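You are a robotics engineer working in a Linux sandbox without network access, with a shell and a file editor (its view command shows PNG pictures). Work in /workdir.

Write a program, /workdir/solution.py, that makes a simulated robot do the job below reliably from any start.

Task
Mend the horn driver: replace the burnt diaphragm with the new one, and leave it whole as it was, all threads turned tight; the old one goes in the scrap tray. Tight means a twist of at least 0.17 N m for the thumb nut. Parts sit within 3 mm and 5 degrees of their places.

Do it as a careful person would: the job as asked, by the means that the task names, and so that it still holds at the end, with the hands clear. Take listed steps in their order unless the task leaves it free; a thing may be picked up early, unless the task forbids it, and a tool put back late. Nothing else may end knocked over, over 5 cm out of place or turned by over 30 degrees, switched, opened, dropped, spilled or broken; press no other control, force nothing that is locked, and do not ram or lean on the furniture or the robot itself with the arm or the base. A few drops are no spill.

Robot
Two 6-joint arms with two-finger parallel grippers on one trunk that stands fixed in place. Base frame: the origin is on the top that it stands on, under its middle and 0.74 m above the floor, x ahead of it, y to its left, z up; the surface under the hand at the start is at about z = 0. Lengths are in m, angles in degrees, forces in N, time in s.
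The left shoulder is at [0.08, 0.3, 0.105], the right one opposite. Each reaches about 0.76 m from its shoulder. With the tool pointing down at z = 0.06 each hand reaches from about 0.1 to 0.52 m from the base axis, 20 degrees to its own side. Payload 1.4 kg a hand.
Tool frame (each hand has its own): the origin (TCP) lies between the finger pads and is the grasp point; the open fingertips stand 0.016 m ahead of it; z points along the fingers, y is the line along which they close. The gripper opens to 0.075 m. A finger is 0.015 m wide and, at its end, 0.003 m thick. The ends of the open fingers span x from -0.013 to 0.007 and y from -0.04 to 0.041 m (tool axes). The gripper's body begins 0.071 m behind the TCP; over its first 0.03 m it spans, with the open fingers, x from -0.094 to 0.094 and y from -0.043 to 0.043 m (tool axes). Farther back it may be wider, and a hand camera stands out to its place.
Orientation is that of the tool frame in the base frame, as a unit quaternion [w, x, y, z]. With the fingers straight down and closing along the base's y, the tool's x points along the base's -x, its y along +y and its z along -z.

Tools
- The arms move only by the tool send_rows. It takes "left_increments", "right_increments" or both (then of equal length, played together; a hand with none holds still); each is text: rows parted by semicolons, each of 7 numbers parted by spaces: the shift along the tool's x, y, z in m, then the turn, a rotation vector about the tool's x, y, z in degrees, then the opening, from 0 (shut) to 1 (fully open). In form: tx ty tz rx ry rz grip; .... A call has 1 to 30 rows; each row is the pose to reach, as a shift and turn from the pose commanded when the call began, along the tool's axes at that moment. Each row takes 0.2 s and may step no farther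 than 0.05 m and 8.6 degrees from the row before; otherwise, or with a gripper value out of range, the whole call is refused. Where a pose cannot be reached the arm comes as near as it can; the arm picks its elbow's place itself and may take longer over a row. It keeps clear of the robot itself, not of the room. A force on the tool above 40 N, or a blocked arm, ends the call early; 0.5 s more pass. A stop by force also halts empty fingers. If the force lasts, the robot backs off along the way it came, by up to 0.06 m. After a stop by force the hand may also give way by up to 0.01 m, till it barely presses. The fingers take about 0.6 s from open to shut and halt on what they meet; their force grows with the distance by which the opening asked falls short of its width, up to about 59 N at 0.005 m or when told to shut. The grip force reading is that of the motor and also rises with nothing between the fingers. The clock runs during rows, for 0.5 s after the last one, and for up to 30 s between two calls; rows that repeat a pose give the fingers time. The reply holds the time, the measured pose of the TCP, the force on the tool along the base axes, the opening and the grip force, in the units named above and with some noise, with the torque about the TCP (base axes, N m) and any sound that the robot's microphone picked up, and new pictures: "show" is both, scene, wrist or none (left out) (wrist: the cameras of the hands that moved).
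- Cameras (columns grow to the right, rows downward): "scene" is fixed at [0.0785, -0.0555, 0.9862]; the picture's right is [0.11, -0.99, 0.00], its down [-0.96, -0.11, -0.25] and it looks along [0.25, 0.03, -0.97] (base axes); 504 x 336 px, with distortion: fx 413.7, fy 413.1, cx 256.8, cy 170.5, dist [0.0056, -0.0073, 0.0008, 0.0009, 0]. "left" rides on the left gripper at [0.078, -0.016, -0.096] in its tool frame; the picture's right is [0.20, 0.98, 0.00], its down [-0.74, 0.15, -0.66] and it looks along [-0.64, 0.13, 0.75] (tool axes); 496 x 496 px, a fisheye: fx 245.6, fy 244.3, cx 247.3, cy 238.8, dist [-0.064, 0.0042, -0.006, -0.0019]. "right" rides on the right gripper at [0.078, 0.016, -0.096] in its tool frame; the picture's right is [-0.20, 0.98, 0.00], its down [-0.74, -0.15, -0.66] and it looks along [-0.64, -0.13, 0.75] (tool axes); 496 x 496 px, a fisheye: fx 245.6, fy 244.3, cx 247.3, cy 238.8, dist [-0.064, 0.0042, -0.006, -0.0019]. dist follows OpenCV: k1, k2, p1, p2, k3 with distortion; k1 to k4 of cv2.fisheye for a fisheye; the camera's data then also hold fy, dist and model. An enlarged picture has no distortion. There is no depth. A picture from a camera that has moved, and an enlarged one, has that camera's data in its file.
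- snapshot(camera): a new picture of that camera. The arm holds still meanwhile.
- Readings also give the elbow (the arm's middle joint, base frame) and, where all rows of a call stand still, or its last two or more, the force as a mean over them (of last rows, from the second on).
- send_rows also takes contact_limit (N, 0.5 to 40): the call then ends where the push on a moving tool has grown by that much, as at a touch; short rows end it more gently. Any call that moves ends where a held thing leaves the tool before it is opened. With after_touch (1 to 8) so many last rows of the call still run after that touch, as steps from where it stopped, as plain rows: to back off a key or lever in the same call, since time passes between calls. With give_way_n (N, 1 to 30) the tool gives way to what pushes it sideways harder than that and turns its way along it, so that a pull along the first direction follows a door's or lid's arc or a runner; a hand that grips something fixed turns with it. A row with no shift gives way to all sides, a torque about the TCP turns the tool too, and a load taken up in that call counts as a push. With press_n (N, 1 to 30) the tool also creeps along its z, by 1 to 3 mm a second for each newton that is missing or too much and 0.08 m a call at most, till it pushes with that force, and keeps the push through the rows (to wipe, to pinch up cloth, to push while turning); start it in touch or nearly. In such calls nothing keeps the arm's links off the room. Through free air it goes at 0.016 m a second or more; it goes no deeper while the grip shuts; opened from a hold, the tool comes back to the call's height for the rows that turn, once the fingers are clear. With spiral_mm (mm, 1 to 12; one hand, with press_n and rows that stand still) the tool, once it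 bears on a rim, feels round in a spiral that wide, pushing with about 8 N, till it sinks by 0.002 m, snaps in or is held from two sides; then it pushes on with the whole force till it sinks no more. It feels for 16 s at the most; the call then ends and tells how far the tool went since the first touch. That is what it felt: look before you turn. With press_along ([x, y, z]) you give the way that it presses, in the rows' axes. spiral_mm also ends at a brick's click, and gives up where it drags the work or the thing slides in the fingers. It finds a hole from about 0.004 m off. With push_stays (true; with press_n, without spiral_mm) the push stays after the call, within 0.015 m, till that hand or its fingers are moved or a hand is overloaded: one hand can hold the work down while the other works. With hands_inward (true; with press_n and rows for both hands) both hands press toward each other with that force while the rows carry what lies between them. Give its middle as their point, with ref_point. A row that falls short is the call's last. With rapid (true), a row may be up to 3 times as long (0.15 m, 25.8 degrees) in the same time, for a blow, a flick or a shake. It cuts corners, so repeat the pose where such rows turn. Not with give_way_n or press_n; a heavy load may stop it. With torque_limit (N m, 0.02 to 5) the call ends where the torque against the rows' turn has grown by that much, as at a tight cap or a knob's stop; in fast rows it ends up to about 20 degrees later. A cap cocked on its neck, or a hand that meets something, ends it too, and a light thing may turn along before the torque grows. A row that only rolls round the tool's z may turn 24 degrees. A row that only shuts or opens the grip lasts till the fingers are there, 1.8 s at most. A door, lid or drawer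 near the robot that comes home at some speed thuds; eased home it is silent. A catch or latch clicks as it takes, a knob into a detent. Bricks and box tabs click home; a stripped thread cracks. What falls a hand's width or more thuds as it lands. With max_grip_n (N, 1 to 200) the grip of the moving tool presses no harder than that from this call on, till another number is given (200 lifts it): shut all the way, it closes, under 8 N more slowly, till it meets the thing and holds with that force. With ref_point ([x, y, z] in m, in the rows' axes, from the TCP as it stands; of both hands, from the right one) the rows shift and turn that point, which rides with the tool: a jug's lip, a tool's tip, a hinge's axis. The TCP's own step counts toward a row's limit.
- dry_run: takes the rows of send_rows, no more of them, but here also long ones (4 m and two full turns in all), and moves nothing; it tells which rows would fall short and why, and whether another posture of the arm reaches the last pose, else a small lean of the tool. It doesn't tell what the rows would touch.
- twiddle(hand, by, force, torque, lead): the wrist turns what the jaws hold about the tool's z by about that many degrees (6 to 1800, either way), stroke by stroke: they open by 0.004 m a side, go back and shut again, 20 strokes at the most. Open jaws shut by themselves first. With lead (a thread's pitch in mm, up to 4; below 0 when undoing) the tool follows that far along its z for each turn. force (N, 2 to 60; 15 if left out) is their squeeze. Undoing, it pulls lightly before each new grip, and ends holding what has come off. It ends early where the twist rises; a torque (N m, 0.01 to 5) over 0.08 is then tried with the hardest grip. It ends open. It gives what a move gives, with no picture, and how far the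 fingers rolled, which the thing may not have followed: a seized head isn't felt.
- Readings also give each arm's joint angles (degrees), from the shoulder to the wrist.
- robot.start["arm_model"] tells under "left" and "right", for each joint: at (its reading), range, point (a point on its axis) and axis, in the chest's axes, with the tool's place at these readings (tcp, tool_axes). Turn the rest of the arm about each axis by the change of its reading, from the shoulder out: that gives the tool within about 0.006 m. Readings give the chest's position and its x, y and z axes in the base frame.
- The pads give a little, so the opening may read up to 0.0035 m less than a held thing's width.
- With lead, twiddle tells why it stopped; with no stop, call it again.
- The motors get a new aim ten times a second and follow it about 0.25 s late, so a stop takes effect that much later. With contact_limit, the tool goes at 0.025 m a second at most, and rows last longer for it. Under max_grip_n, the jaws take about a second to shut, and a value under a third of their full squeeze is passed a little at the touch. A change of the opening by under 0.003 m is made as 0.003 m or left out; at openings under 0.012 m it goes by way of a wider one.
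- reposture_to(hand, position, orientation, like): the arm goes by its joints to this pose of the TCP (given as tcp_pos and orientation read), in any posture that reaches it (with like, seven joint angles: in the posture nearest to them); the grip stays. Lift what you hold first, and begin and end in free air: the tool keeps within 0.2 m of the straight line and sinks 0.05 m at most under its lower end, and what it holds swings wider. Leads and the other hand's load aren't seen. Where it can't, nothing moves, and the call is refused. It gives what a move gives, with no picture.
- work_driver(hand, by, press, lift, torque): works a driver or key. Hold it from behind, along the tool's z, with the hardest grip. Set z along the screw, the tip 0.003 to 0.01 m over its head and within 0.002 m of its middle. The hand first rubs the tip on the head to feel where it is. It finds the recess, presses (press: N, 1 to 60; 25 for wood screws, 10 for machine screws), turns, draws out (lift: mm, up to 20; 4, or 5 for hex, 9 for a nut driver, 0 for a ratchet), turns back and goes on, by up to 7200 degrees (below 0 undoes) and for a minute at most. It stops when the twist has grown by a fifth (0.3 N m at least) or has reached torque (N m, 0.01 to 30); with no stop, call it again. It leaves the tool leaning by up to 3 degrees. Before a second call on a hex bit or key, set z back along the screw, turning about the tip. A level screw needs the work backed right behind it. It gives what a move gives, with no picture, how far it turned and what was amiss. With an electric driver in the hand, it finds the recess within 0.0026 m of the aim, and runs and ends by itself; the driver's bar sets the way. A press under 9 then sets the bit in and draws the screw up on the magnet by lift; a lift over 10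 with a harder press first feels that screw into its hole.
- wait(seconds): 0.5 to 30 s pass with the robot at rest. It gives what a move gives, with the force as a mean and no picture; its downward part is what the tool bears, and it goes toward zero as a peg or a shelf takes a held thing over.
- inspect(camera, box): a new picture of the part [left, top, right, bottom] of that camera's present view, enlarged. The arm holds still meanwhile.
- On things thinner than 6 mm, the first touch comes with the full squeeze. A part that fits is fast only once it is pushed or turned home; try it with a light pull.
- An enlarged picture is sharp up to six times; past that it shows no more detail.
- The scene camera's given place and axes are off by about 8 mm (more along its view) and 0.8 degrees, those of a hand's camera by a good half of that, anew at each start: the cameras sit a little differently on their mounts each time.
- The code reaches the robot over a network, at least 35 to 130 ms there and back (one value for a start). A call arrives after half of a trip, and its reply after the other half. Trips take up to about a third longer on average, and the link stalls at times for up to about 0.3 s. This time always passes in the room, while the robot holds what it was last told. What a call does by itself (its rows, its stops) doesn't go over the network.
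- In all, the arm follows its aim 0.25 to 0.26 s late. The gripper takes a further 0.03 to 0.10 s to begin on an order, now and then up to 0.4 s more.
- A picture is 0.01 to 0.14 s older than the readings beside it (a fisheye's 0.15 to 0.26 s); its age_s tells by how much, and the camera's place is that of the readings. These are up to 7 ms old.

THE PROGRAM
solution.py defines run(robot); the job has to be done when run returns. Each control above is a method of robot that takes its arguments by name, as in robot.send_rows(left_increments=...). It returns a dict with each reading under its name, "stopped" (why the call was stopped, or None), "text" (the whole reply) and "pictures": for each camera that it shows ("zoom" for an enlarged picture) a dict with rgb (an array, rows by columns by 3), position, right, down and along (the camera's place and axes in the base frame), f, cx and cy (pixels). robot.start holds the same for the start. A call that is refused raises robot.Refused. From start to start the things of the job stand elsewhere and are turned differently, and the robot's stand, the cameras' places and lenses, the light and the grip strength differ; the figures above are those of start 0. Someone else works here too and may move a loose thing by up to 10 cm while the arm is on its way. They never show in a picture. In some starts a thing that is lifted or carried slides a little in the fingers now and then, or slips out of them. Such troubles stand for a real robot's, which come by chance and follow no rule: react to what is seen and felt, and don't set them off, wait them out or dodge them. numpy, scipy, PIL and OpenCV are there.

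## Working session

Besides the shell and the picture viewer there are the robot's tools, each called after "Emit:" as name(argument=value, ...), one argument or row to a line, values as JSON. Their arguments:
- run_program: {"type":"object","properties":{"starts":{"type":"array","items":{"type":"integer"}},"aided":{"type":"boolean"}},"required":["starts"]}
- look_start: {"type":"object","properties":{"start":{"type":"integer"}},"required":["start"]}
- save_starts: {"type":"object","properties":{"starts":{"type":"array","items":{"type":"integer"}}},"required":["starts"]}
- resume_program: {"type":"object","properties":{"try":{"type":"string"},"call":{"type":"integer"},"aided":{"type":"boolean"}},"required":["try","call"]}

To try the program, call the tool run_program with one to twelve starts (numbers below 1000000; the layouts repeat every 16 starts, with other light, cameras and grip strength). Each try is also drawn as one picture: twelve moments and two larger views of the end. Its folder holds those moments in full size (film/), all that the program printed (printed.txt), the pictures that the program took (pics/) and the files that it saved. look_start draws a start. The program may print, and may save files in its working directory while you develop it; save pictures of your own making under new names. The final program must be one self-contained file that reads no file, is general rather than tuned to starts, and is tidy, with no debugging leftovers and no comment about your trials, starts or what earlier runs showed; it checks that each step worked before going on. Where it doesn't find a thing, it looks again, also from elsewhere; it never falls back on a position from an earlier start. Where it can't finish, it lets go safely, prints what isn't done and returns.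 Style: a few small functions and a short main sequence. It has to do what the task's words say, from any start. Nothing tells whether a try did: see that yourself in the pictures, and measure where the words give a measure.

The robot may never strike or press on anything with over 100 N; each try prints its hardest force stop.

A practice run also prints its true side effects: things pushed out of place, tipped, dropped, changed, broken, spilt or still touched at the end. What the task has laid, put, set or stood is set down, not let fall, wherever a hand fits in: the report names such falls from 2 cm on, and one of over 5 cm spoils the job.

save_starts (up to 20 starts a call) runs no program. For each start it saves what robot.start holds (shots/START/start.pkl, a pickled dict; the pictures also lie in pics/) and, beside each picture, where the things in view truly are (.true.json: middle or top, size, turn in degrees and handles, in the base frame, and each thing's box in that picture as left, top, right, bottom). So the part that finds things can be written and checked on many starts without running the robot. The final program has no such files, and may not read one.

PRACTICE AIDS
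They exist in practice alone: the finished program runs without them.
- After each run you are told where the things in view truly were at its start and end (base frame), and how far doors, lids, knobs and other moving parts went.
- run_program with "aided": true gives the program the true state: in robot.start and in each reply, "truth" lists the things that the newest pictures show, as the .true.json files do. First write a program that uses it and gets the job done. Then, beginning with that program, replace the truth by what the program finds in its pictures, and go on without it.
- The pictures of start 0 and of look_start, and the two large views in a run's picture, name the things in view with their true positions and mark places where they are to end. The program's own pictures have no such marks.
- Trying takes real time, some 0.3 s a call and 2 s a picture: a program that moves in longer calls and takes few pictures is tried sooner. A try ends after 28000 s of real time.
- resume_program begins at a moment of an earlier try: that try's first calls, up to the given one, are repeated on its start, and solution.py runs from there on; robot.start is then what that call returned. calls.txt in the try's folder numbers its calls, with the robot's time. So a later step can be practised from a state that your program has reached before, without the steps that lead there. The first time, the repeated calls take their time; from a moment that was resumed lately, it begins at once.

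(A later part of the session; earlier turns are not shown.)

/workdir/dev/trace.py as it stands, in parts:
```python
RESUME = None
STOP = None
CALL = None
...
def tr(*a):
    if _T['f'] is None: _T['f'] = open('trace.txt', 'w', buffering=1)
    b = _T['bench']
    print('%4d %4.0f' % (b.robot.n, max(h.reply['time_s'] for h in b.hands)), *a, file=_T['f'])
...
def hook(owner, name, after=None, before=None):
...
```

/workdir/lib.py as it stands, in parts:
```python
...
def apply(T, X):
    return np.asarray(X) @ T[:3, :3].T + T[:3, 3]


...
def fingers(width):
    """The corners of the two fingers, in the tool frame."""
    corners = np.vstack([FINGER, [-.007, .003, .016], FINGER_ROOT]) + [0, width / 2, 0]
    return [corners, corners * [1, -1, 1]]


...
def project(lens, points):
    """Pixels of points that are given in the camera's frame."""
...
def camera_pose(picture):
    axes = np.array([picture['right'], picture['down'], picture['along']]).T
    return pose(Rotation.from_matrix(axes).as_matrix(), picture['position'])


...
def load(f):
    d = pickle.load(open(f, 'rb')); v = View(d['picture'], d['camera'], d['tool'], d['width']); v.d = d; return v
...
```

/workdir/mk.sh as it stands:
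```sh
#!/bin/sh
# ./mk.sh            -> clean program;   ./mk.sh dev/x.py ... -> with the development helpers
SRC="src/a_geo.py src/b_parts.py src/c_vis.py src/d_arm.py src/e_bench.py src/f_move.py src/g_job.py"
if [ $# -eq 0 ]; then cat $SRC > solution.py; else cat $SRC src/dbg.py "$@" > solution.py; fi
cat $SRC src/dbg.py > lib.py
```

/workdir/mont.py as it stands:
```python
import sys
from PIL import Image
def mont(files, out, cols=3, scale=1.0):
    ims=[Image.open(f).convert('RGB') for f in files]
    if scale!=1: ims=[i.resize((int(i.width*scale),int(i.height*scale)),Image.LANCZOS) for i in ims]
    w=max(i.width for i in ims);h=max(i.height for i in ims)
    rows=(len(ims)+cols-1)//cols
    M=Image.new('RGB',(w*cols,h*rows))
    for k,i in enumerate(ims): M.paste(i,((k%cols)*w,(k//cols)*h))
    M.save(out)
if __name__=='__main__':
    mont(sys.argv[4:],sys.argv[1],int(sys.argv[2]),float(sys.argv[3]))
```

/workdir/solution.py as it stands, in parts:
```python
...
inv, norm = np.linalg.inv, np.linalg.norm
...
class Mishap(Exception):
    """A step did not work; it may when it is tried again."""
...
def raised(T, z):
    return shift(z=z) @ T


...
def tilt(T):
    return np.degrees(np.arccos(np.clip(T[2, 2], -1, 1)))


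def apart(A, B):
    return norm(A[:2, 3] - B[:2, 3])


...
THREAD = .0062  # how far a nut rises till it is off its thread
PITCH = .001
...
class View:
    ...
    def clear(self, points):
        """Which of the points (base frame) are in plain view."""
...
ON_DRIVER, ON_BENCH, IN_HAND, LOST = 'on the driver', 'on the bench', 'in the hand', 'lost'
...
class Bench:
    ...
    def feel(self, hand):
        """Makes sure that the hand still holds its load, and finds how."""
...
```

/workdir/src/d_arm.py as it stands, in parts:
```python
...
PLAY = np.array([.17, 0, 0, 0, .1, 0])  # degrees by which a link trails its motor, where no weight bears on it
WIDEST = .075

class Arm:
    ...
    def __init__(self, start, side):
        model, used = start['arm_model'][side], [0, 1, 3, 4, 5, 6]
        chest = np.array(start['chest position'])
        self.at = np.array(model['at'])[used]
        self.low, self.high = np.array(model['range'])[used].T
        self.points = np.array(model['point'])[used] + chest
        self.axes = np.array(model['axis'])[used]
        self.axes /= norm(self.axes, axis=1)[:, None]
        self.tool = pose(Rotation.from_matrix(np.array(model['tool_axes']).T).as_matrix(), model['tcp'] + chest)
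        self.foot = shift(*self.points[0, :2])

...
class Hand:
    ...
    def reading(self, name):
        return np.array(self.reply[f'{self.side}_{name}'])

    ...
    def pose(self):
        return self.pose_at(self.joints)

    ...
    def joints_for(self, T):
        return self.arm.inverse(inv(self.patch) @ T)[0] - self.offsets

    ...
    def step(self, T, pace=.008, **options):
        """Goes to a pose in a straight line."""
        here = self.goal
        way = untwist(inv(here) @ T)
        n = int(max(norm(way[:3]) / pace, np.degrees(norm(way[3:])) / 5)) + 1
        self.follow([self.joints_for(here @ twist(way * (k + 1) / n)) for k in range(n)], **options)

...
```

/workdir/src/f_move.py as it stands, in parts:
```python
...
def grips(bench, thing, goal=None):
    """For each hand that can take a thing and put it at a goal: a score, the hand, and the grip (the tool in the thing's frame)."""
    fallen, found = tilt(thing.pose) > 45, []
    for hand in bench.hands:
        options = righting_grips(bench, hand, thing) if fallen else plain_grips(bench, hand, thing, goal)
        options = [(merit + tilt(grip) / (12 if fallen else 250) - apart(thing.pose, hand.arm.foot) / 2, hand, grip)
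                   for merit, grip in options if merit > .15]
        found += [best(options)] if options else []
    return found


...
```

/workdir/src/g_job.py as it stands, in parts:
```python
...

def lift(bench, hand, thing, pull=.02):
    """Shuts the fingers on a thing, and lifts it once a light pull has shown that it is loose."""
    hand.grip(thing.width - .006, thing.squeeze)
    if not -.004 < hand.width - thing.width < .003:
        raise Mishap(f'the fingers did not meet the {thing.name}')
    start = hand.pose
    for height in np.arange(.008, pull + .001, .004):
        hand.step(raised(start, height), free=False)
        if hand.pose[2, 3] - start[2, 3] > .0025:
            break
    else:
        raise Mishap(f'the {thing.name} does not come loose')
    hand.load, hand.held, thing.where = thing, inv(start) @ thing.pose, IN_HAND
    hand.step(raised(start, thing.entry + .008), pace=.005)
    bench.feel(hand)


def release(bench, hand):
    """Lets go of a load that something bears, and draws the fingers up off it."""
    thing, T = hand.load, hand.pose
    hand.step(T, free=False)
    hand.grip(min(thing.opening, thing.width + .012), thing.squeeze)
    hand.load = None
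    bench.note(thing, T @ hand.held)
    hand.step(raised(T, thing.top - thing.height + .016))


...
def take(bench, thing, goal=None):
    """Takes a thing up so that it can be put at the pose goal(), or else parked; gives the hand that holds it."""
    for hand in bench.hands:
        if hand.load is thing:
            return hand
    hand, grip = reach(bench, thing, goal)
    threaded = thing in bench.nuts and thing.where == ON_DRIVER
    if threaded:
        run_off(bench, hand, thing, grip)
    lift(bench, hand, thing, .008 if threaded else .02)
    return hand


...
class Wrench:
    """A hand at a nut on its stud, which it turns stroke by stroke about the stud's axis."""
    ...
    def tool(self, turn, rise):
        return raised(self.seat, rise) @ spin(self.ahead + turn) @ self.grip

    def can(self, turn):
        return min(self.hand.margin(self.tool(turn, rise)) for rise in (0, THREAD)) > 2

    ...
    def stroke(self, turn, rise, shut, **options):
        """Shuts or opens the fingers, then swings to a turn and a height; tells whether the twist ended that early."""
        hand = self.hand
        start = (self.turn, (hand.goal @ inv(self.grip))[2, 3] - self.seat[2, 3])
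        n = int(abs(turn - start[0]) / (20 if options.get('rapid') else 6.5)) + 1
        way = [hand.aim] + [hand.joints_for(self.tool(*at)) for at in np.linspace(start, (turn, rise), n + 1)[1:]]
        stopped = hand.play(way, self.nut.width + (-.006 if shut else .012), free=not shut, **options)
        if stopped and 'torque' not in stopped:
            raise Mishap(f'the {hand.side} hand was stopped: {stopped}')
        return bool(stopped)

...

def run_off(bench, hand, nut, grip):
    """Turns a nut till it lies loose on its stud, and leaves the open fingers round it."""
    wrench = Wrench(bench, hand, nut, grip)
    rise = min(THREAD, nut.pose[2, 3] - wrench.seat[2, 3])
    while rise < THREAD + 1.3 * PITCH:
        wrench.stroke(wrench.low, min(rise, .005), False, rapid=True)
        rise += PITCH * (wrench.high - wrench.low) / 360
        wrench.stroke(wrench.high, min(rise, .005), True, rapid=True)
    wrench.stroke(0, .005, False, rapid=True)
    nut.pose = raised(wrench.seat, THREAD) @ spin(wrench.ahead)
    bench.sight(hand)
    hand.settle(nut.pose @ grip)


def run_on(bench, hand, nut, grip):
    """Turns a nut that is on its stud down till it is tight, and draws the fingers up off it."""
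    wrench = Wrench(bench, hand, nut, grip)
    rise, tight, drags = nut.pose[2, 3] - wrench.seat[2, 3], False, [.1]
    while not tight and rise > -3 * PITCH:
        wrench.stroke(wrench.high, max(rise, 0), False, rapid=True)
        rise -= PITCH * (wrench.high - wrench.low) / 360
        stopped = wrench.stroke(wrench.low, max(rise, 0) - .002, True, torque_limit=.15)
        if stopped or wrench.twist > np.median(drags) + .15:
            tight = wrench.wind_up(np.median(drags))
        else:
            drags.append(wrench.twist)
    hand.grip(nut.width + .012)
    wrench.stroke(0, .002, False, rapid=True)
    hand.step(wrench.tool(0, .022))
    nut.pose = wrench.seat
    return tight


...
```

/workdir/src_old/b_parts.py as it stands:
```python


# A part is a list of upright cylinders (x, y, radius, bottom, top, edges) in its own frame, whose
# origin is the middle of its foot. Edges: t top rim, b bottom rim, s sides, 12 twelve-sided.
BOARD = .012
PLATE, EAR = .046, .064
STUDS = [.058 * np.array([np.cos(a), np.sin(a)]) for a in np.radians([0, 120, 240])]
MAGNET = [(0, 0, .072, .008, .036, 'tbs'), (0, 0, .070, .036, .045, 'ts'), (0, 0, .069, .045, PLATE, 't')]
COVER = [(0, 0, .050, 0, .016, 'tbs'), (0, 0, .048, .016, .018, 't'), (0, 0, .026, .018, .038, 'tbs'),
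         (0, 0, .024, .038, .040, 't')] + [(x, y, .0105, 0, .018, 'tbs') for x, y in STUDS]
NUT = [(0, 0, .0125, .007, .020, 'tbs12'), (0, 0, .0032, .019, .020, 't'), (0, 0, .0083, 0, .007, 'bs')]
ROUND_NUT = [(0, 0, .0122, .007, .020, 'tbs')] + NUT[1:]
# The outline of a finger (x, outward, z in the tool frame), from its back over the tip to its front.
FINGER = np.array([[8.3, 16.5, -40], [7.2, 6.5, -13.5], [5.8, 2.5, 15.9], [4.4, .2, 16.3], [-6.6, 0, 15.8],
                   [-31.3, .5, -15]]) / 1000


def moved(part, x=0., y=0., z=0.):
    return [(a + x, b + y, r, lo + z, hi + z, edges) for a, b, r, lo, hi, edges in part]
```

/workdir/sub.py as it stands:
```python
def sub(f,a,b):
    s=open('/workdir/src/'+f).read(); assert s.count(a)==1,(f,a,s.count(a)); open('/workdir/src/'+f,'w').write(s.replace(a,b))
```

```bash
cd /workdir && cat > ed1.py <<'EOF'
from sub import sub
s=open('src/g_job.py').read()
a=s.index('def lift(bench'); b=s.index('def release(')
s=s[:a]+'''def comes_loose(hand, most):
    """Pulls upward with at most about that force, and tells whether what the fingers hold follows."""
    start = hand.pose
    for height in np.arange(.006, .025, .003):
        hand.step(raised(start, height), free=False)
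        if hand.pose[2, 3] - start[2, 3] > .003:
            return True
        if hand.reading('wrist_force')[2] < -most:
            break
    hand.step(start, free=False)
    return False


def pinch(hand, thing):
    """Shuts the fingers on a loose thing and eases it up."""
    hand.grip(thing.width - .006, thing.squeeze)
    if not -.004 < hand.width - thing.width < .003:
        raise Mishap(f'the fingers did not meet the {thing.name}')
    if not comes_loose(hand, 20):
        raise Mishap(f'the {thing.name} does not come loose')


'''+s[b:]
open('src/g_job.py','w').write(s)
sub('g_job.py','''    threaded = thing in bench.nuts and thing.where == ON_DRIVER
    if threaded:
        run_off(bench, hand, thing, grip)
    lift(bench, hand, thing, .008 if threaded else .02)
    return hand
''','''    if thing in bench.nuts and thing.where == ON_DRIVER:
        run_off(bench, hand, thing, grip)
    else:
        pinch(hand, thing)
    hand.load, hand.held, thing.where = thing, inv(grip), IN_HAND
    hand.step(raised(hand.pose, thing.entry + .005), pace=.005)
    bench.feel(hand)
    return hand
''')
sub('g_job.py','''for rise in (0, THREAD)) > 2''','''for rise in (0, self.nut.entry + .004)) > 2''')
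sub('g_job.py','''        """Shuts or opens the fingers, then swings to a turn and a height; tells whether the twist ended that early."""
        hand = self.hand
        start = (self.turn, (hand.goal @ inv(self.grip))[2, 3] - self.seat[2, 3])
        n = int(abs(turn - start[0]) / (20 if options.get('rapid') else 6.5)) + 1
        way = [hand.aim] + [hand.joints_for(self.tool(*at)) for at in np.linspace(start, (turn, rise), n + 1)[1:]]
''','''        """Shuts or opens the fingers, then swings to a turn at a height; tells whether the twist ended that early."""
        hand, n = self.hand, int(abs(turn - self.turn) / (20 if options.get('rapid') else 6.5)) + 1
        way = [hand.aim] + [hand.joints_for(self.tool(at, rise)) for at in np.linspace(self.turn, turn, n + 1)[1:]]
''')
s=open('src/g_job.py').read()
a=s.index('def run_off('); b=s.index('def run_on(')
s=s[:a]+'''def run_off(bench, hand, nut, grip):
    """Turns a nut off its thread and keeps hold of it. Near the end it is pulled lightly, so that it does not catch again."""
    wrench = Wrench(bench, hand, nut, grip)
    rise = min(THREAD, nut.pose[2, 3] - wrench.seat[2, 3])
    while rise < THREAD + 4 * PITCH:
        wrench.stroke(wrench.low, min(rise, THREAD - PITCH), False, rapid=True)
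        rise += PITCH * (wrench.high - wrench.low) / 360
        near_end = rise > THREAD - PITCH / 2
        wrench.stroke(wrench.high, THREAD + .005 if near_end else rise, True, rapid=True)
        nut.pose = raised(wrench.seat, min(rise, THREAD))
        if near_end and comes_loose(hand, 7):
            return
    raise Mishap(f'the {nut.name} does not come off its thread')


'''+s[b:]
open('src/g_job.py','w').write(s)
sub('d_arm.py','''        self.points = np''','''        self.low[2] = STRAIGHTEST
        self.points = np''')
sub('d_arm.py','''WIDEST = .075''','''STRAIGHTEST = 35  # an elbow that is bent less has to swing too fast
WIDEST = .075''')
sub('f_move.py','''        options = [(merit + tilt(grip) / (12 if fallen else 250) - apart(thing.pose, hand.arm.foot) / 2, hand, grip)
                   for merit, grip in options if merit > .15]
''','''        strain = (max(apart(T, hand.arm.foot) for T in (thing.pose, goal) if T is not None) / .55) ** 4
        options = [(merit + tilt(grip) / (12 if fallen else 250) - strain, hand, grip) for merit, grip in options if merit > .15]
''')
EOF
python3 ed1.py && grep -n "range\|self.low" src/d_arm.py | head; cat >> dev/trace.py <<'EOF'
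_PULL = []
hook(Hand, 'step', lambda r, p, h, *a, **k: _PULL.append('%.1f/%.0f' % (h.pose[2, 3] * 1000, h.reading('wrist_force')[2])))
hook(globals(), 'comes_loose', lambda r, p, h, m: tr('  pull', r, '%.1f:' % (p * 1000), *_PULL), lambda h, m: (_PULL.clear(), h.pose[2, 3])[1])
EOF
./mk.sh dev/trace.py; sed -i 's/^STOP = None/STOP = 4/' solution.py; python3 -c "import solution"
```

```text
18:        self.low, self.high = np.array(model['range'])[used].T
19:        self.low[2] = STRAIGHTEST
41:        """Joint angles for a pose, heedless of their ranges, and whether they give it."""
45:        for _ in range(16):
164:        for first in range(0, len(way), 30):
172:        """Goes to a pose by turning all joints evenly, which keeps them within their ranges, and without dipping."""
186:        self.follow([self.joints_for(here @ twist(way * (k + 1) / n)) for k in range(n)], **options)
195:        for _ in range(5):
213:        self.follow([self.joints_for(shift(*radius * np.array([np.cos(a), np.sin(a)])) @ T) for a in np.arange(13) * np.pi / 5], free=False)
```

Emit:
run_program(
  starts=[9,11,15],
)

```text
start 9: the program ran to its end; ended at 407 s after 227 calls; force stops 0; side effects: none; picture: runs/034_start9/film.png
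truly, at the start (base frame, m): horn driver magnet middle [0.33, 0.036, 0.05], turned -106.0 degrees; new diaphragm middle [0.124, -0.071, 0.021], turned -104.0 degrees; back cover middle [0.339, 0.034, 0.078], turned -106.0 degrees; thumb nut middle [0.386, 0.02, 0.086], turned -106.0 degrees; thumb nut middle [0.316, 0.092, 0.086], turned -106.0 degrees; thumb nut middle [0.289, -0.004, 0.086], turned -106.0 degrees; scrap top [0.34, -0.249, 0.016], turned -89.0 degrees; orange band t-shirt middle [0.394, 0.395, 0.04], its own corners (two of the hem, then the upper outer ends) [[0.396, 0.325, 0.001], [0.362, 0.404, 0.002], [0.491, 0.406, 0.001], [0.324, 0.337, 0.001]], the middle of its top edge [0.451, 0.468, 0.009], 16% lying open; scrap tray middle [0.34, -0.249, 0.025], turned -89.0 degrees; yellow patch lead middle [0.391, -0.395, 0.003]; yellow patch plug middle [0.257, -0.381, 0.007], turned -101.0 degrees; green patch lead middle [0.391, -0.46, 0.003]; yellow patch plug middle [0.257, -0.409, 0.007], turned -167.0 degrees; green patch plug middle [0.257, -0.446, 0.007], turned -127.0 degrees; green patch plug middle [0.257, -0.474, 0.007], turned -100.0 degrees; horn driver leaflet middle [0.584, -0.114, 0.133], turned -100.0 degrees
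truly, at the end (base frame, m): horn driver magnet middle [0.33, 0.036, 0.05], turned -106.0 degrees; new diaphragm middle [0.123, -0.071, 0.021], turned -103.0 degrees; back cover middle [0.339, 0.034, 0.078], turned -106.0 degrees; thumb nut middle [0.181, 0.081, 0.022], turned -40.0 degrees; thumb nut middle [0.365, 0.233, 0.022], turned 9.0 degrees; thumb nut middle [0.264, -0.142, 0.022], turned -31.0 degrees; scrap top [0.34, -0.249, 0.016], turned -89.0 degrees; scrap tray middle [0.34, -0.249, 0.025], turned -89.0 degrees; yellow patch plug middle [0.257, -0.381, 0.007], turned -101.0 degrees; yellow patch plug middle [0.257, -0.409, 0.007], turned -167.0 degrees; orange band t-shirt middle [0.394, 0.395, 0.04], its own corners (two of the hem, then the upper outer ends) [[0.396, 0.325, 0.001], [0.362, 0.404, 0.002], [0.491, 0.406, 0.001], [0.324, 0.337, 0.001]], the middle of its top edge [0.451, 0.468, 0.009], 16% lying open; green patch plug middle [0.257, -0.446, 0.007], turned -127.0 degrees; yellow patch lead middle [0.391, -0.395, 0.003]; green patch plug middle [0.257, -0.474, 0.007], turned -100.0 degrees; green patch lead middle [0.391, -0.46, 0.003]; red patch lead middle [0.05, 0.445, 0.003]
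Not done: take off the back cover; scrap the burnt diaphragm; put on the new diaphragm; put on the back cover; tighten the thumb nut 1; tighten the thumb nut 2; tighten the thumb nut 3

start 11: the program ran to its end; ended at 436 s after 257 calls; force stops 0; side effects: none; picture: runs/034_start11/film.png
truly, at the start (base frame, m): horn driver magnet middle [0.339, -0.067, 0.05], turned -97.0 degrees; new diaphragm middle [0.236, 0.085, 0.023], turned 119.0 degrees; back cover middle [0.349, -0.069, 0.078], turned -97.0 degrees; thumb nut middle [0.397, -0.075, 0.086], turned -97.0 degrees; thumb nut middle [0.317, -0.014, 0.086], turned -97.0 degrees; thumb nut middle [0.304, -0.114, 0.086], turned -97.0 degrees; scrap top [0.38, -0.245, 0.016], turned -90.0 degrees; scrap tray middle [0.38, -0.245, 0.025], turned -90.0 degrees; orange band t-shirt middle [0.444, 0.395, 0.04], its own corners (two of the hem, then the upper outer ends) [[0.446, 0.325, 0.001], [0.412, 0.404, 0.002], [0.541, 0.406, 0.001], [0.374, 0.337, 0.001]], the middle of its top edge [0.501, 0.468, 0.009], 16% lying open; yellow patch lead middle [0.441, -0.395, 0.003]; yellow patch plug middle [0.307, -0.381, 0.007], turned -101.0 degrees; yellow patch plug middle [0.307, -0.409, 0.007], turned -167.0 degrees; green patch plug middle [0.307, -0.446, 0.007], turned -127.0 degrees; green patch lead middle [0.441, -0.46, 0.003]; green patch plug middle [0.307, -0.474, 0.007], turned -100.0 degrees; driver board middle [0.32, -0.01, 0.006], turned -90.0 degrees
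truly, at the end (base frame, m): horn driver magnet middle [0.339, -0.067, 0.05], turned -97.0 degrees; new diaphragm middle [0.236, 0.085, 0.023], turned 119.0 degrees; back cover middle [0.349, -0.069, 0.078], turned -97.0 degrees; thumb nut middle [0.221, -0.112, 0.022], turned -77.0 degrees; thumb nut middle [0.218, -0.055, 0.022], turned 17.0 degrees; thumb nut middle [0.22, 0.005, 0.022], turned 14.0 degrees; scrap top [0.38, -0.245, 0.016], turned -90.0 degrees; yellow patch plug middle [0.307, -0.381, 0.007], turned -101.0 degrees; scrap tray middle [0.38, -0.245, 0.025], turned -90.0 degrees; yellow patch plug middle [0.307, -0.409, 0.007], turned -167.0 degrees; green patch plug middle [0.307, -0.446, 0.007], turned -127.0 degrees; orange band t-shirt middle [0.444, 0.395, 0.04], its own corners (two of the hem, then the upper outer ends) [[0.446, 0.325, 0.001], [0.412, 0.404, 0.002], [0.541, 0.406, 0.001], [0.374, 0.337, 0.001]], the middle of its top edge [0.501, 0.468, 0.009], 16% lying open; green patch plug middle [0.307, -0.474, 0.007], turned -100.0 degrees; yellow patch lead middle [0.441, -0.395, 0.003]; green patch lead middle [0.441, -0.46, 0.003]; red patch lead middle [0.1, 0.445, 0.003]
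something is in the way of the thumb nut 1; trying again
Not done: take off the back cover; scrap the burnt diaphragm; put on the new diaphragm; put on the back cover; tighten the thumb nut 1; tighten the thumb nut 2; tighten the thumb nut 3

start 15: the program ran to its end; ended at 399 s after 224 calls; force stops 0; side effects: none; picture: runs/034_start15/film.png
truly, at the start (base frame, m): horn driver magnet middle [0.332, 0.006, 0.05], turned -81.0 degrees; new diaphragm middle [0.131, 0.111, 0.023], turned -90.0 degrees; back cover middle [0.341, 0.008, 0.078], turned -81.0 degrees; thumb nut middle [0.389, 0.015, 0.086], turned -81.0 degrees; thumb nut middle [0.295, 0.051, 0.086], turned -81.0 degrees; thumb nut middle [0.311, -0.048, 0.086], turned -81.0 degrees; scrap top [0.334, -0.246, 0.016], turned -90.0 degrees; orange band t-shirt middle [0.394, 0.395, 0.04], its own corners (two of the hem, then the upper outer ends) [[0.396, 0.325, 0.001], [0.362, 0.404, 0.002], [0.491, 0.406, 0.001], [0.324, 0.337, 0.001]], the middle of its top edge [0.451, 0.468, 0.009], 16% lying open; scrap tray middle [0.334, -0.246, 0.025], turned -90.0 degrees; yellow patch lead middle [0.391, -0.395, 0.003]; yellow patch plug middle [0.257, -0.381, 0.007], turned -101.0 degrees; green patch lead middle [0.391, -0.46, 0.003]; yellow patch plug middle [0.257, -0.409, 0.007], turned -167.0 degrees; green patch plug middle [0.257, -0.446, 0.007], turned -127.0 degrees; green patch plug middle [0.257, -0.474, 0.007], turned -100.0 degrees; horn driver leaflet middle [0.589, -0.026, 0.133], turned -80.0 degrees
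truly, at the end (base frame, m): horn driver magnet middle [0.332, 0.006, 0.05], turned -81.0 degrees; new diaphragm middle [0.131, 0.111, 0.023], turned -90.0 degrees; back cover middle [0.341, 0.007, 0.078], turned -81.0 degrees; thumb nut middle [0.208, 0.087, 0.022], turned -145.0 degrees; thumb nut middle [0.177, 0.034, 0.022], turned -180.0 degrees; thumb nut middle [0.242, -0.163, 0.022], turned -168.0 degrees; scrap top [0.334, -0.247, 0.016], turned -90.0 degrees; scrap tray middle [0.334, -0.247, 0.025], turned -90.0 degrees; yellow patch plug middle [0.257, -0.381, 0.007], turned -101.0 degrees; yellow patch plug middle [0.257, -0.409, 0.007], turned -167.0 degrees; orange band t-shirt middle [0.394, 0.395, 0.04], its own corners (two of the hem, then the upper outer ends) [[0.396, 0.325, 0.001], [0.362, 0.404, 0.002], [0.491, 0.406, 0.001], [0.324, 0.337, 0.001]], the middle of its top edge [0.451, 0.468, 0.009], 16% lying open; green patch plug middle [0.257, -0.446, 0.007], turned -127.0 degrees; yellow patch lead middle [0.391, -0.395, 0.003]; green patch plug middle [0.257, -0.474, 0.007], turned -100.0 degrees; green patch lead middle [0.391, -0.46, 0.003]; blue patch lead middle [0.05, -0.465, 0.003]
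Not done: take off the back cover; scrap the burnt diaphragm; put on the new diaphragm; put on the back cover; tighten the thumb nut 1; tighten the thumb nut 2; tighten the thumb nut 3
```

```bash
cd /workdir && for s in 9 11 15; do echo == $s; grep -B1 -A1 "pull\|plan\|MISH" runs/034_start$s/trace.txt | grep "pull\|plan\|stroke 9*.* 11\|MISH\|lower\|held"| cut -c1-150; done; sed -n '/set_down/,/CP 2/p' runs/034_start11/trace.txt | head -30 | cut -c1-150
```

```text
== 9
  34   47  plan thumb nut 1 l turn 0 lean 8 [386.7 22.4 76.0] t0.0 y-15.5
  67  130   stroke 90 11.2 [-1.1 1.5 7.8] l [384.7 22.4 105.7] F[ 4.2 -2.1 -0.1] Tz-0.03 w22.4 
  70  133   pull False 105.7: 105.6/-6 105.8/-8 105.7/0
  72  138   stroke 90 11.2 [0.3 2.7 10.4] l [385.9 23.7 108.2] F[ 3.1 -2.  -0.1] Tz-0.05 w22.3 
  80  145   pull False 108.2: 108.3/-4 108.3/-4 108.4/-2 108.8/-4 109.1/-5 109.3/-6 109.7/-7 109.0/0
  82  151   stroke 90 11.2 [-2.0 0.1 13.3] l [383.8 21.5 111.2] F[-0.5  0.2 -1.4] Tz-0.02 w22.6 
  83  152   pull True 111.2: 119.8/-1
 101  172  plan thumb nut 2 l turn 0 lean 0 [316.3 94.1 76.0] t0.0 y-15.5
 134  253   stroke 90 11.2 [0.5 2.5 4.4] l [317.0 96.1 102.4] F[ 1.3 -0.7 -1.9] Tz-0.06 w22.4 
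 138  256   pull False 102.4: 101.9/-3 102.1/-6 102.5/-9 101.6/4
 140  262   stroke 90 11.2 [-0.8 -0.4 10.4] l [315.5 93.5 108.4] F[ 0.5 -0.1 -1.1] Tz-0.03 w22.4 
 141  263   pull True 108.4: 112.3/-1
 160  284  plan thumb nut 3 r turn 0 lean 4 [289.4 -2.7 76.0] t0.0 y-15.5
 196  369   stroke 90 11.2 [-0.8 -1.0 5.8] r [289.3 -3.9 103.8] F[-1.7 -0.3 -0.4] Tz-0.05 w22.8 
 201  374   pull False 103.8: 103.5/-4 103.8/-6 104.0/-7 104.2/-8 103.6/4
 203  379   stroke 90 11.2 [1.4 -4.0 11.4] r [291.2 -7.1 109.4] F[0.6 1.5 0.8] Tz-0.02 w22.8 
 205  381   pull True 109.4: 112.0/-1 117.5/-0
 224  402  MISHAP stop
== 11
  39   49  plan thumb nut 1 r turn 0 lean 4 [391.9 -74.4 76.0] t0.0 y-6.5
  67  115   stroke 90 11.2 [-2.9 0.9 6.0] r [389.8 -74.1 103.9] F[2.9 2.1 0. ] Tz-0.05 w22.5 
  75  122   pull False 103.9: 103.2/-1 103.4/-2 103.8/-4 103.8/-4 104.0/-6 104.4/-7 104.9/-8 103.8/2
  77  128   stroke 90 11.2 [-2.9 1.4 7.0] r [389.8 -73.7 105.0] F[ 2.6  2.1 -0.7] Tz-0.04 w22.5 
  84  134   pull False 105.0: 104.5/-1 104.8/-2 105.1/-3 105.4/-6 105.6/-6 106.0/-8 105.1/-0
  86  141   stroke 90 11.2 [-1.8 -0.3 10.2] r [390.7 -75.3 108.2] F[2.8 3.4 0.6] Tz-0.02 w22.6 
  87  142   pull True 108.2: 114.4/-2
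  99  158   lower 12.7 from [-0.6 0.4 12.8] to [-0.7 1.2 12.7] r [218.5 -122.4 48.3] F[-3.8 -0.9 12. ] Tz-0.11 w22.4 
  99  158  MISHAP something is in the way of the thumb nut 1
 120  185  plan thumb nut 2 r turn 0 lean 0 [311.2 -14.6 76.0] t0.0 y-6.5
 152  264   stroke 90 11.2 [-2.2 1.3 6.5] r [309.2 -13.4 104.5] F[ 1.5  1.8 -0.7] Tz-0.07 w22.5 
 159  270   pull False 104.5: 104.3/-1 104.0/-2 104.4/-5 104.6/-6 105.3/-6 105.5/-8 104.2/2
 161  276   stroke 90 11.2 [-0.7 0.1 5.9] r [310.7 -14.5 103.9] F[ 1.8  0.9 -0.1] Tz-0.03 w22.7 
 169  283   pull False 103.9: 103.5/-0 103.7/-3 104.0/-3 104.5/-4 104.8/-6 105.1/-6 105.3/-9 104.0/1
 171  289   stroke 90 11.2 [0.7 0.1 10.5] r [311.9 -14.6 108.5] F[1.4 0.9 1.5] Tz-0.02 w22.5 
 172  290   pull True 108.5: 113.1/-1
 190  310  plan thumb nut 3 r turn 0 lean 0 [299.8 -114.4 76.0] t0.0 y-6.5
 221  386   stroke 90 11.2 [-1.1 0.2 7.0] r [298.8 -114.2 105.0] F[ 0.9  1.  -0.3] Tz-0.04 w24.1 
 227  392   pull False 105.0: 104.5/-1 104.7/-4 105.1/-4 105.5/-7 105.7/-9 104.5/3
 229  398   stroke 90 11.2 [-2.3 1.6 6.5] r [297.7 -112.8 104.5] F[-0.9  1.1 -3.4] Tz-0.02 w24.1 
 233  401   pull False 104.5: 104.4/-6 104.6/-7 104.8/-9 104.0/4
 235  407   stroke 90 11.2 [0.3 0.1 11.3] r [300.0 -114.5 109.3] F[1.7 1.2 0.3] Tz-0.02 w24.1 
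 236  408   pull True 109.3: 113.7/-2
 254  429  MISHAP stop
== 15
  38   49  plan thumb nut 1 l turn 0 lean 8 [392.3 20.7 76.0] t0.0 y11.4
  73  131   stroke 80 11.2 [-0.7 1.2 6.6] l [390.8 20.9 104.5] F[-0.8  1.4 -2.1] Tz-0.08 w23.8 
  76  134   pull False 104.5: 104.4/-4 104.8/-7 104.7/-0
  78  140   stroke 80 11.2 [-0.2 1.5 7.9] l [391.1 21.3 105.8] F[-0.4 -0.6 -0.3] Tz-0.03 w22.4 
  86  147   pull False 105.8: 105.7/-0 106.0/-2 106.1/-3 106.2/-3 106.3/-5 107.0/-3 106.8/-5 106.8/1
  88  153   stroke 80 11.2 [-0.2 1.3 11.2] l [391.0 21.0 109.1] F[ 2.3 -1.6 -0.3] Tz0.01 w23.8 
  89  154   pull True 109.1: 112.9/-2
 107  174  plan thumb nut 2 l turn 0 lean 0 [297.1 52.8 76.0] t0.0 y11.4
 138  250   stroke 90 11.2 [-0.8 -0.5 6.5] l [296.4 52.2 104.5] F[ 2.5 -0.6 -1.9] Tz-0.05 w22.4 
 142  253   pull False 104.5: 104.2/-4 104.4/-6 104.6/-9 103.9/5
 144  260   stroke 90 11.2 [0.8 0.7 9.9] l [297.7 53.5 107.9] F[ 1.5 -1.5 -0.2] Tz-0.01 w22.4 
 145  260   pull True 107.9: 111.7/-0
 164  282  plan thumb nut 3 r turn 0 lean 4 [317.0 -45.7 76.0] t0.0 y11.4
 197  363   stroke 90 11.2 [-2.3 2.0 5.9] r [315.5 -44.3 103.8] F[ 2.5  3.6 -0.4] Tz-0.01 w22.4 
 200  366   pull False 103.8: 103.3/-4 103.6/-7 103.4/4
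 202  372   stroke 90 11.2 [-2.3 1.5 8.8] r [315.4 -44.9 106.8] F[1.3 1.5 0.4] Tz-0.04 w22.4 
 203  373   pull True 106.8: 110.3/-1
 221  393  MISHAP stop
  93  151  set_down [218.0 -124.0 12.0] t0.0 y-54.1
  96  155   fit thumb nut 1 in the hand f17 0.75 d[0.5 -0.0 -2.2] [217.8 -123.9 39.0] t1.7 y-54.0
  96  155   held [2.3 -0.6 23.5] [-2.9   0.43] r [218.3 -123.5 62.6] F[ 0.9  0.2 -0.2] Tz-0.01 w22.4 
  99  158   lower 12.7 from [-0.6 0.4 12.8] to [-0.7 1.2 12.7] r [218.5 -122.4 48.3] F[-3.8 -0.9 12. ] Tz-0.11 w22.4 
  99  158  MISHAP something is in the way of the thumb nut 1
 104  164  RECOVERED l [278.1 299.5 160.0] F[ 1.3 -0.2  0.4] Tz0.04 w75.0  r [219.0 -122.8 49.0] F[-0.9 -0.1 -0.9] Tz-0.03 w22.4 
 108  172  set_down [214.0 -112.0 12.0] t0.0 y73.8
 111  176   fit thumb nut 1 in the hand f18 0.77 d[0.1 -0.3 0.4] [212.9 -111.9 42.9] t0.1 y73.8
 111  176   held [2.6 -0.5 23.1] [-3.02  0.49] r [211.8 -111.0 66.1] F[-0.2 -0.1 -0.1] Tz0.00 w22.4 
 115  181   lower 1.2 from [-0.4 0.2 8.2] to [0.2 0.5 1.2] r [213.1 -110.6 36.4] F[-0.7  0.9  9.8] Tz0.01 w22.4 
 117  182   grip 36 r [212.8 -110.5 37.8] F[ 0.6  0.5 -0.1] Tz-0.02 w36.3 
 117  182   note thumb nut 1 on the bench [214.2 -111.6 13.2] t0.0 y74.1
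 120  185   fit thumb nut 1 on the bench f19 0.80 d[-0.8 -0.9 0.8] [213.4 -112.5 13.9] t0.6 y74.1
 120  185   note thumb nut 1 on the bench [213.4 -112.5 13.9] t0.0 y74.1
 120  185 == CP 2 call 120
 178  297  set_down [210.0 -56.0 12.0] t0.0 y16.3
 181  300   fit thumb nut 2 in the hand f23 0.86 d[-0.5 -0.2 0.2] [209.3 -55.2 44.4] t0.5 y15.7
 181  300   held [1.4 -0.5 19.5] [3.35 0.33] r [209.1 -52.8 63.8] F[0.3 0.3 0.1] Tz0.05 w22.5 
 185  305   lower 0.7 from [-1.1 0.7 8.2] to [0.4 0.5 0.7] r [210.3 -52.9 32.1] F[0.3 1.3 8.9] Tz0.01 w22.5 
 187  307   grip 36 r [211.5 -54.0 33.5] F[-0.4 -0.2 -0.9] Tz-0.01 w35.5 
 187  307   note thumb nut 2 on the bench [210.4 -55.5 12.7] t0.0 y16.8
 190  310   fit thumb nut 2 on the bench f24 0.84 d[0.8 -1.7 0.8] [211.2 -57.2 13.5] t0.6 y17.6
 190  310   note thumb nut 2 on the bench [211.2 -57.2 13.5] t0.0 y17.6
 190  310 == CP 3 call 190
 190  310 == STEP 4 take_off thumb nut 3
 190  310  plan thumb nut 3 r turn 0 lean 0 [299.8 -114.4 76.0] t0.0 y-6.5
 193  316   grip 42 r [298.9 -113.1 141.1] F[ 0.  -0.5 -0.6] Tz-0.03 w41.5 
 196  318   sight r f25 0.73 [0.4 0.1 0.9] [-0.02 -0.4   0.04]
 197  318   fit thumb nut 3 on the driver f26 0.88 d[-0.3 -0.1 0.7] [299.5 -114.5 76.7] t0.2 y-6.6
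 197  318   note thumb nut 3 on the driver [299.8 -114.4 76.7] t0.0 y-6.5
```

```bash
cd /workdir && cat > solution.py <<'EOF'
def run(robot):
    print(robot.start['text'][:1500])
    robot.snapshot(camera='right')
    robot.snapshot(camera='scene')
    robot.inspect(camera='scene', box=[230,150,400,300])
    robot.snapshot(camera='left')
EOF
```

```text
(no output)
```

Emit:
resume_program(
  try="034_start11",
  call=99,
)

```text
start 11: the program ran to its end; ended at 159 s after 4 calls; force stops 0; side effects: hd nut0 is still touched; hd nut2 is still touched; picture: runs/035_start11/film.png
truly, at the start (base frame, m): horn driver magnet middle [0.339, -0.067, 0.05], turned -97.0 degrees; new diaphragm middle [0.236, 0.085, 0.023], turned 119.0 degrees; back cover middle [0.349, -0.069, 0.078], turned -97.0 degrees; thumb nut middle [0.397, -0.075, 0.086], turned -97.0 degrees; thumb nut middle [0.317, -0.014, 0.086], turned -97.0 degrees; thumb nut middle [0.304, -0.114, 0.086], turned -97.0 degrees; scrap top [0.38, -0.245, 0.016], turned -90.0 degrees; scrap tray middle [0.38, -0.245, 0.025], turned -90.0 degrees; orange band t-shirt middle [0.444, 0.395, 0.04], its own corners (two of the hem, then the upper outer ends) [[0.446, 0.325, 0.001], [0.412, 0.404, 0.002], [0.541, 0.406, 0.001], [0.374, 0.337, 0.001]], the middle of its top edge [0.501, 0.468, 0.009], 16% lying open; yellow patch lead middle [0.441, -0.395, 0.003]; yellow patch plug middle [0.307, -0.381, 0.007], turned -101.0 degrees; yellow patch plug middle [0.307, -0.409, 0.007], turned -167.0 degrees; green patch plug middle [0.307, -0.446, 0.007], turned -127.0 degrees; green patch lead middle [0.441, -0.46, 0.003]; green patch plug middle [0.307, -0.474, 0.007], turned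 -100.0 degrees; driver board middle [0.32, -0.01, 0.006], turned -90.0 degrees
truly, at the end (base frame, m): horn driver magnet middle [0.339, -0.067, 0.05], turned -97.0 degrees; new diaphragm middle [0.236, 0.085, 0.023], turned 119.0 degrees; back cover middle [0.349, -0.069, 0.078], turned -97.0 degrees; thumb nut middle [0.223, -0.121, 0.035], turned 155.0 degrees; thumb nut middle [0.317, -0.014, 0.086], turned -97.0 degrees; scrap top [0.38, -0.245, 0.016], turned -90.0 degrees; driver board middle [0.32, -0.01, 0.006], turned -90.0 degrees; scrap tray middle [0.38, -0.245, 0.025], turned -90.0 degrees; orange band t-shirt middle [0.444, 0.395, 0.04], its own corners (two of the hem, then the upper outer ends) [[0.446, 0.325, 0.001], [0.412, 0.404, 0.002], [0.541, 0.406, 0.001], [0.374, 0.337, 0.001]], the middle of its top edge [0.501, 0.468, 0.009], 16% lying open; yellow patch plug middle [0.307, -0.381, 0.007], turned -101.0 degrees; red patch lead middle [0.1, 0.445, 0.003]; yellow patch plug middle [0.307, -0.409, 0.007], turned -167.0 degrees; green patch plug middle [0.307, -0.446, 0.007], turned -127.0 degrees; yellow patch lead middle [0.441, -0.395, 0.003]; green patch plug middle [0.307, -0.474, 0.007], turned -100.0 degrees; blue patch lead middle [0.1, -0.465, 0.003]
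time_s: 158.1
left_tcp_pos: [0.29, 0.3004, 0.1599]
left_orientation: [0.062, -0.001, 0.998, -0.002]
left_wrist_force: [0.0, 0.1, 0.3]
left_wrist_torque: [-0.02, 0.03, 0.02]
left_grip_width: 0.075
left_grasp_force: 0.1
left_joint angles: [-0.2, -5.5, 0.0, 101.1, 77.4, 89.7, -0.2]
left_elbow: [0.0549, 0.3, 0.3683]
right_tcp_pos: [0.222, -0.1136, 0.0483]
right_orientation: [0.041, 0.028, 0.998, 0.03]
right_wrist_force: [-4.7, -1.2, 11.6]
right_wrist_torque: [0.2, -1.03, -0.12]
right_grip_width: 0.0224
right_grasp_force: 26.5
right_joint angles: [42.3, -1.7, 0.0, 123.6, 52.4, 90.8, 45.5]
right_elbow: [0.0691, -0.2919, 0.3691]
right joints allow a turn about the tool's z of: [70.0, -180.0]
chest position: [0.0001, 0.0001, 0.105]
chest axes: [[1.0, 0.0, 0.0001], [0.0, 1.0, 0.0], [-0.0001, 0.0, 1.0]]
```

```bash
cd /workdir && ./mk.sh; ls runs/035_start11/pics; python3 mont.py v/a.png 2 1 $(ls runs/035_start11/pics/*.png | tail -4)
```

```text
124_right.json
124_right.png
125_scene.json
125_scene.png
126_zoom.json
126_zoom.png
127_left.json
127_left.png
```

View /workdir/v/a.png

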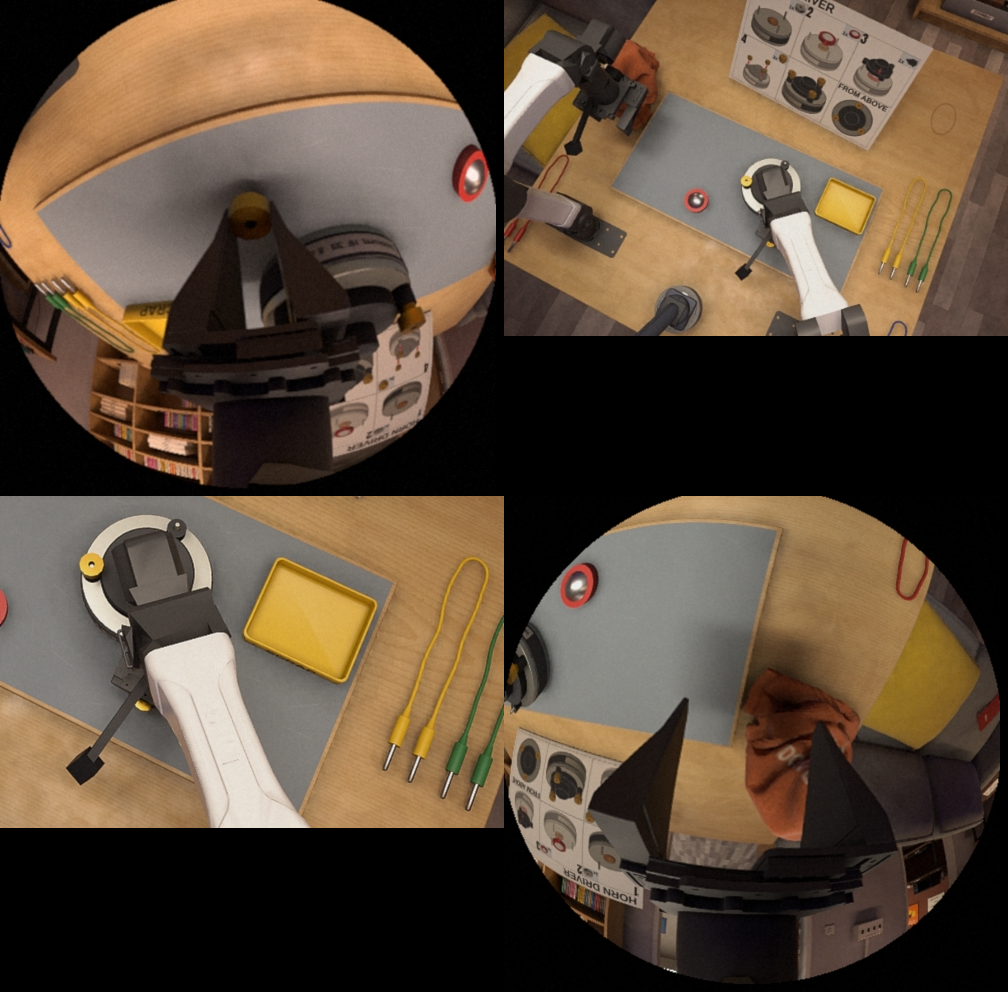

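```bash
cd /workdir && cat > t58.py <<'EOF'
from lib import *
import json
ims=[]
for f,side,w in [('124_right','right',.0224),('127_left','left',.075)]:
    im=cv2.imread('runs/035_start11/pics/%s.png'%f); j=json.load(open('runs/035_start11/pics/%s.json'%f))
    n,d=pickle.load(open('runs/034_start11/cp_1.pkl','rb'))
    h=[x for x in d['d']['hands'] if x['d']['side']==side][0]['d']
    im=cv2.resize((255*(im/255.)**.5).astype(np.uint8),None,fx=2,fy=2,interpolation=cv2.INTER_CUBIC)
    for fx,col in ((-.075,(0,255,0)),(-.098,(255,0,255))):
        for F in fingers(w):
            F=F.copy(); F[9:,0]=fx
            for a,b in ((4,9),(6,10),(9,10)):
                for u in project(h['lens'],apply(inv(h['mount']),np.linspace(F[a],F[b],25))): cv2.circle(im,(int(u[0]*2+.5),int(u[1]*2+.5)),1,col,-1)
    ims.append(im[250:950,150:850])
cv2.imwrite('v/a.png',np.hstack(ims))
EOF
python3 t58.py
```

```text
(no output)
```

View /workdir/v/a.png

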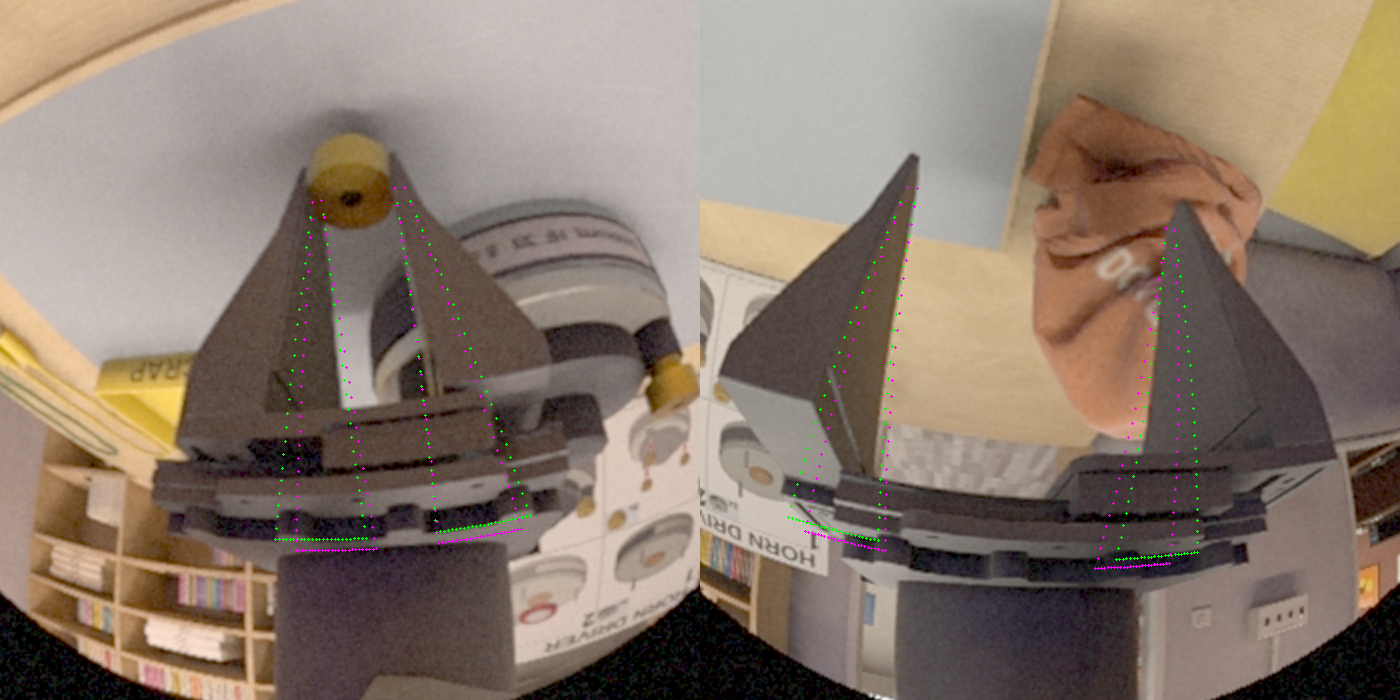

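```bash
cd /workdir && cat > solution.py <<'EOF'
import numpy as np, pickle
def run(robot):
    r = robot.send_rows(right_increments='0 0 -0.04 0 0 0 0.3; 0 0 -0.08 0 0 0 0.3')
    r = robot.reposture_to(hand='right', position=[.47, -.27, .30], orientation=[.5, .5, .5, .5])
    r = robot.wait(seconds=1)
    print(r['right_tcp_pos'], r['right_orientation'], r['right_grip_width'])
    p = robot.snapshot(camera='scene')['pictures']['scene']
    X = np.array(r['right_tcp_pos']) - [.05, 0, 0] - p['position']
    u, v = p['cx'] + p['f'] * (X @ p['right']) / (X @ p['along']), p['cy'] + p['f'] * (X @ p['down']) / (X @ p['along'])
    z = robot.inspect(camera='scene', box=[int(u - 75), max(0, int(v - 75)), min(503, int(u + 75)), int(v + 75)])['pictures']['zoom']
    pickle.dump((r, z), open('side.pkl', 'wb'))
EOF
```

```text
(no output)
```

Emit:
resume_program(
  try="034_start11",
  call=1,
)

```text
start 11: the program ran to its end; ended at 7 s after 5 calls; force stops 0; side effects: none; picture: runs/036_start11/film.png
truly, at the start (base frame, m): horn driver magnet middle [0.339, -0.067, 0.05], turned -97.0 degrees; new diaphragm middle [0.236, 0.085, 0.023], turned 119.0 degrees; back cover middle [0.349, -0.069, 0.078], turned -97.0 degrees; thumb nut middle [0.397, -0.075, 0.086], turned -97.0 degrees; thumb nut middle [0.317, -0.014, 0.086], turned -97.0 degrees; thumb nut middle [0.304, -0.114, 0.086], turned -97.0 degrees; scrap top [0.38, -0.245, 0.016], turned -90.0 degrees; scrap tray middle [0.38, -0.245, 0.025], turned -90.0 degrees; orange band t-shirt middle [0.444, 0.395, 0.04], its own corners (two of the hem, then the upper outer ends) [[0.446, 0.325, 0.001], [0.412, 0.404, 0.002], [0.541, 0.406, 0.001], [0.374, 0.337, 0.001]], the middle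 of its top edge [0.501, 0.468, 0.009], 16% lying open; yellow patch lead middle [0.441, -0.395, 0.003]; yellow patch plug middle [0.307, -0.381, 0.007], turned -101.0 degrees; yellow patch plug middle [0.307, -0.409, 0.007], turned -167.0 degrees; green patch plug middle [0.307, -0.446, 0.007], turned -127.0 degrees; green patch lead middle [0.441, -0.46, 0.003]; green patch plug middle [0.307, -0.474, 0.007], turned -100.0 degrees; driver board middle [0.32, -0.01, 0.006], turned -90.0 degrees
truly, at the end (base frame, m): horn driver magnet middle [0.339, -0.067, 0.05], turned -97.0 degrees; new diaphragm middle [0.236, 0.085, 0.023], turned 119.0 degrees; back cover middle [0.349, -0.069, 0.078], turned -97.0 degrees; thumb nut middle [0.397, -0.075, 0.086], turned -97.0 degrees; thumb nut middle [0.317, -0.014, 0.086], turned -97.0 degrees; thumb nut middle [0.304, -0.114, 0.086], turned -97.0 degrees; scrap top [0.38, -0.245, 0.016], turned -90.0 degrees; orange band t-shirt middle [0.444, 0.395, 0.04], its own corners (two of the hem, then the upper outer ends) [[0.446, 0.325, 0.001], [0.412, 0.404, 0.002], [0.541, 0.406, 0.001], [0.374, 0.337, 0.001]], the middle of its top edge [0.501, 0.468, 0.009], 16% lying open; red patch lead middle [0.1, 0.445, 0.003]; scrap tray middle [0.38, -0.245, 0.025], turned -90.0 degrees; yellow patch lead middle [0.441, -0.395, 0.003]; green patch lead middle [0.441, -0.46, 0.003]; yellow patch plug middle [0.307, -0.381, 0.007], turned -101.0 degrees; horn driver leaflet middle [0.657, -0.043, 0.133], turned -95.0 degrees; driver board middle [0.32, -0.01, 0.006], turned -90.0 degrees; yellow patch plug middle [0.307, -0.409, 0.007], turned -167.0 degrees
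[0.4718, -0.2698, 0.2983] [0.5, 0.502, 0.502, 0.496] 0.0224
```

```bash
cd /workdir && ./mk.sh; cat > t59.py <<'EOF'
from lib import *
r,z=pickle.load(open('runs/036_start11/side.pkl','rb'))
T=pose(Rotation.from_quat(np.roll(r['right_orientation'],-1)).as_matrix(),r['right_tcp_pos'])
xs,zs=np.meshgrid(np.arange(-130,150,.25),np.arange(40,-180,-.25))
P=np.stack([xs,0*xs+11,zs],-1)/1000
uv=project(z,apply(inv(camera_pose(z))@T,P.reshape(-1,3))).reshape(*xs.shape,2).astype(np.float32)
im=cv2.remap((255*(z['rgb']/255.)**.5).astype(np.uint8),uv[...,0],uv[...,1],cv2.INTER_CUBIC)[:,:,::-1].copy()
for x in range(-120,150,20):
    for zz in range(40,-180,-20): cv2.circle(im,((x+130)*4,(40-zz)*4),4 if x==0 or zz==0 else 2,(0,255,0),-1)
cv2.imwrite('v/a.png',im)
EOF
python3 t59.py
```

```text
(no output)
```

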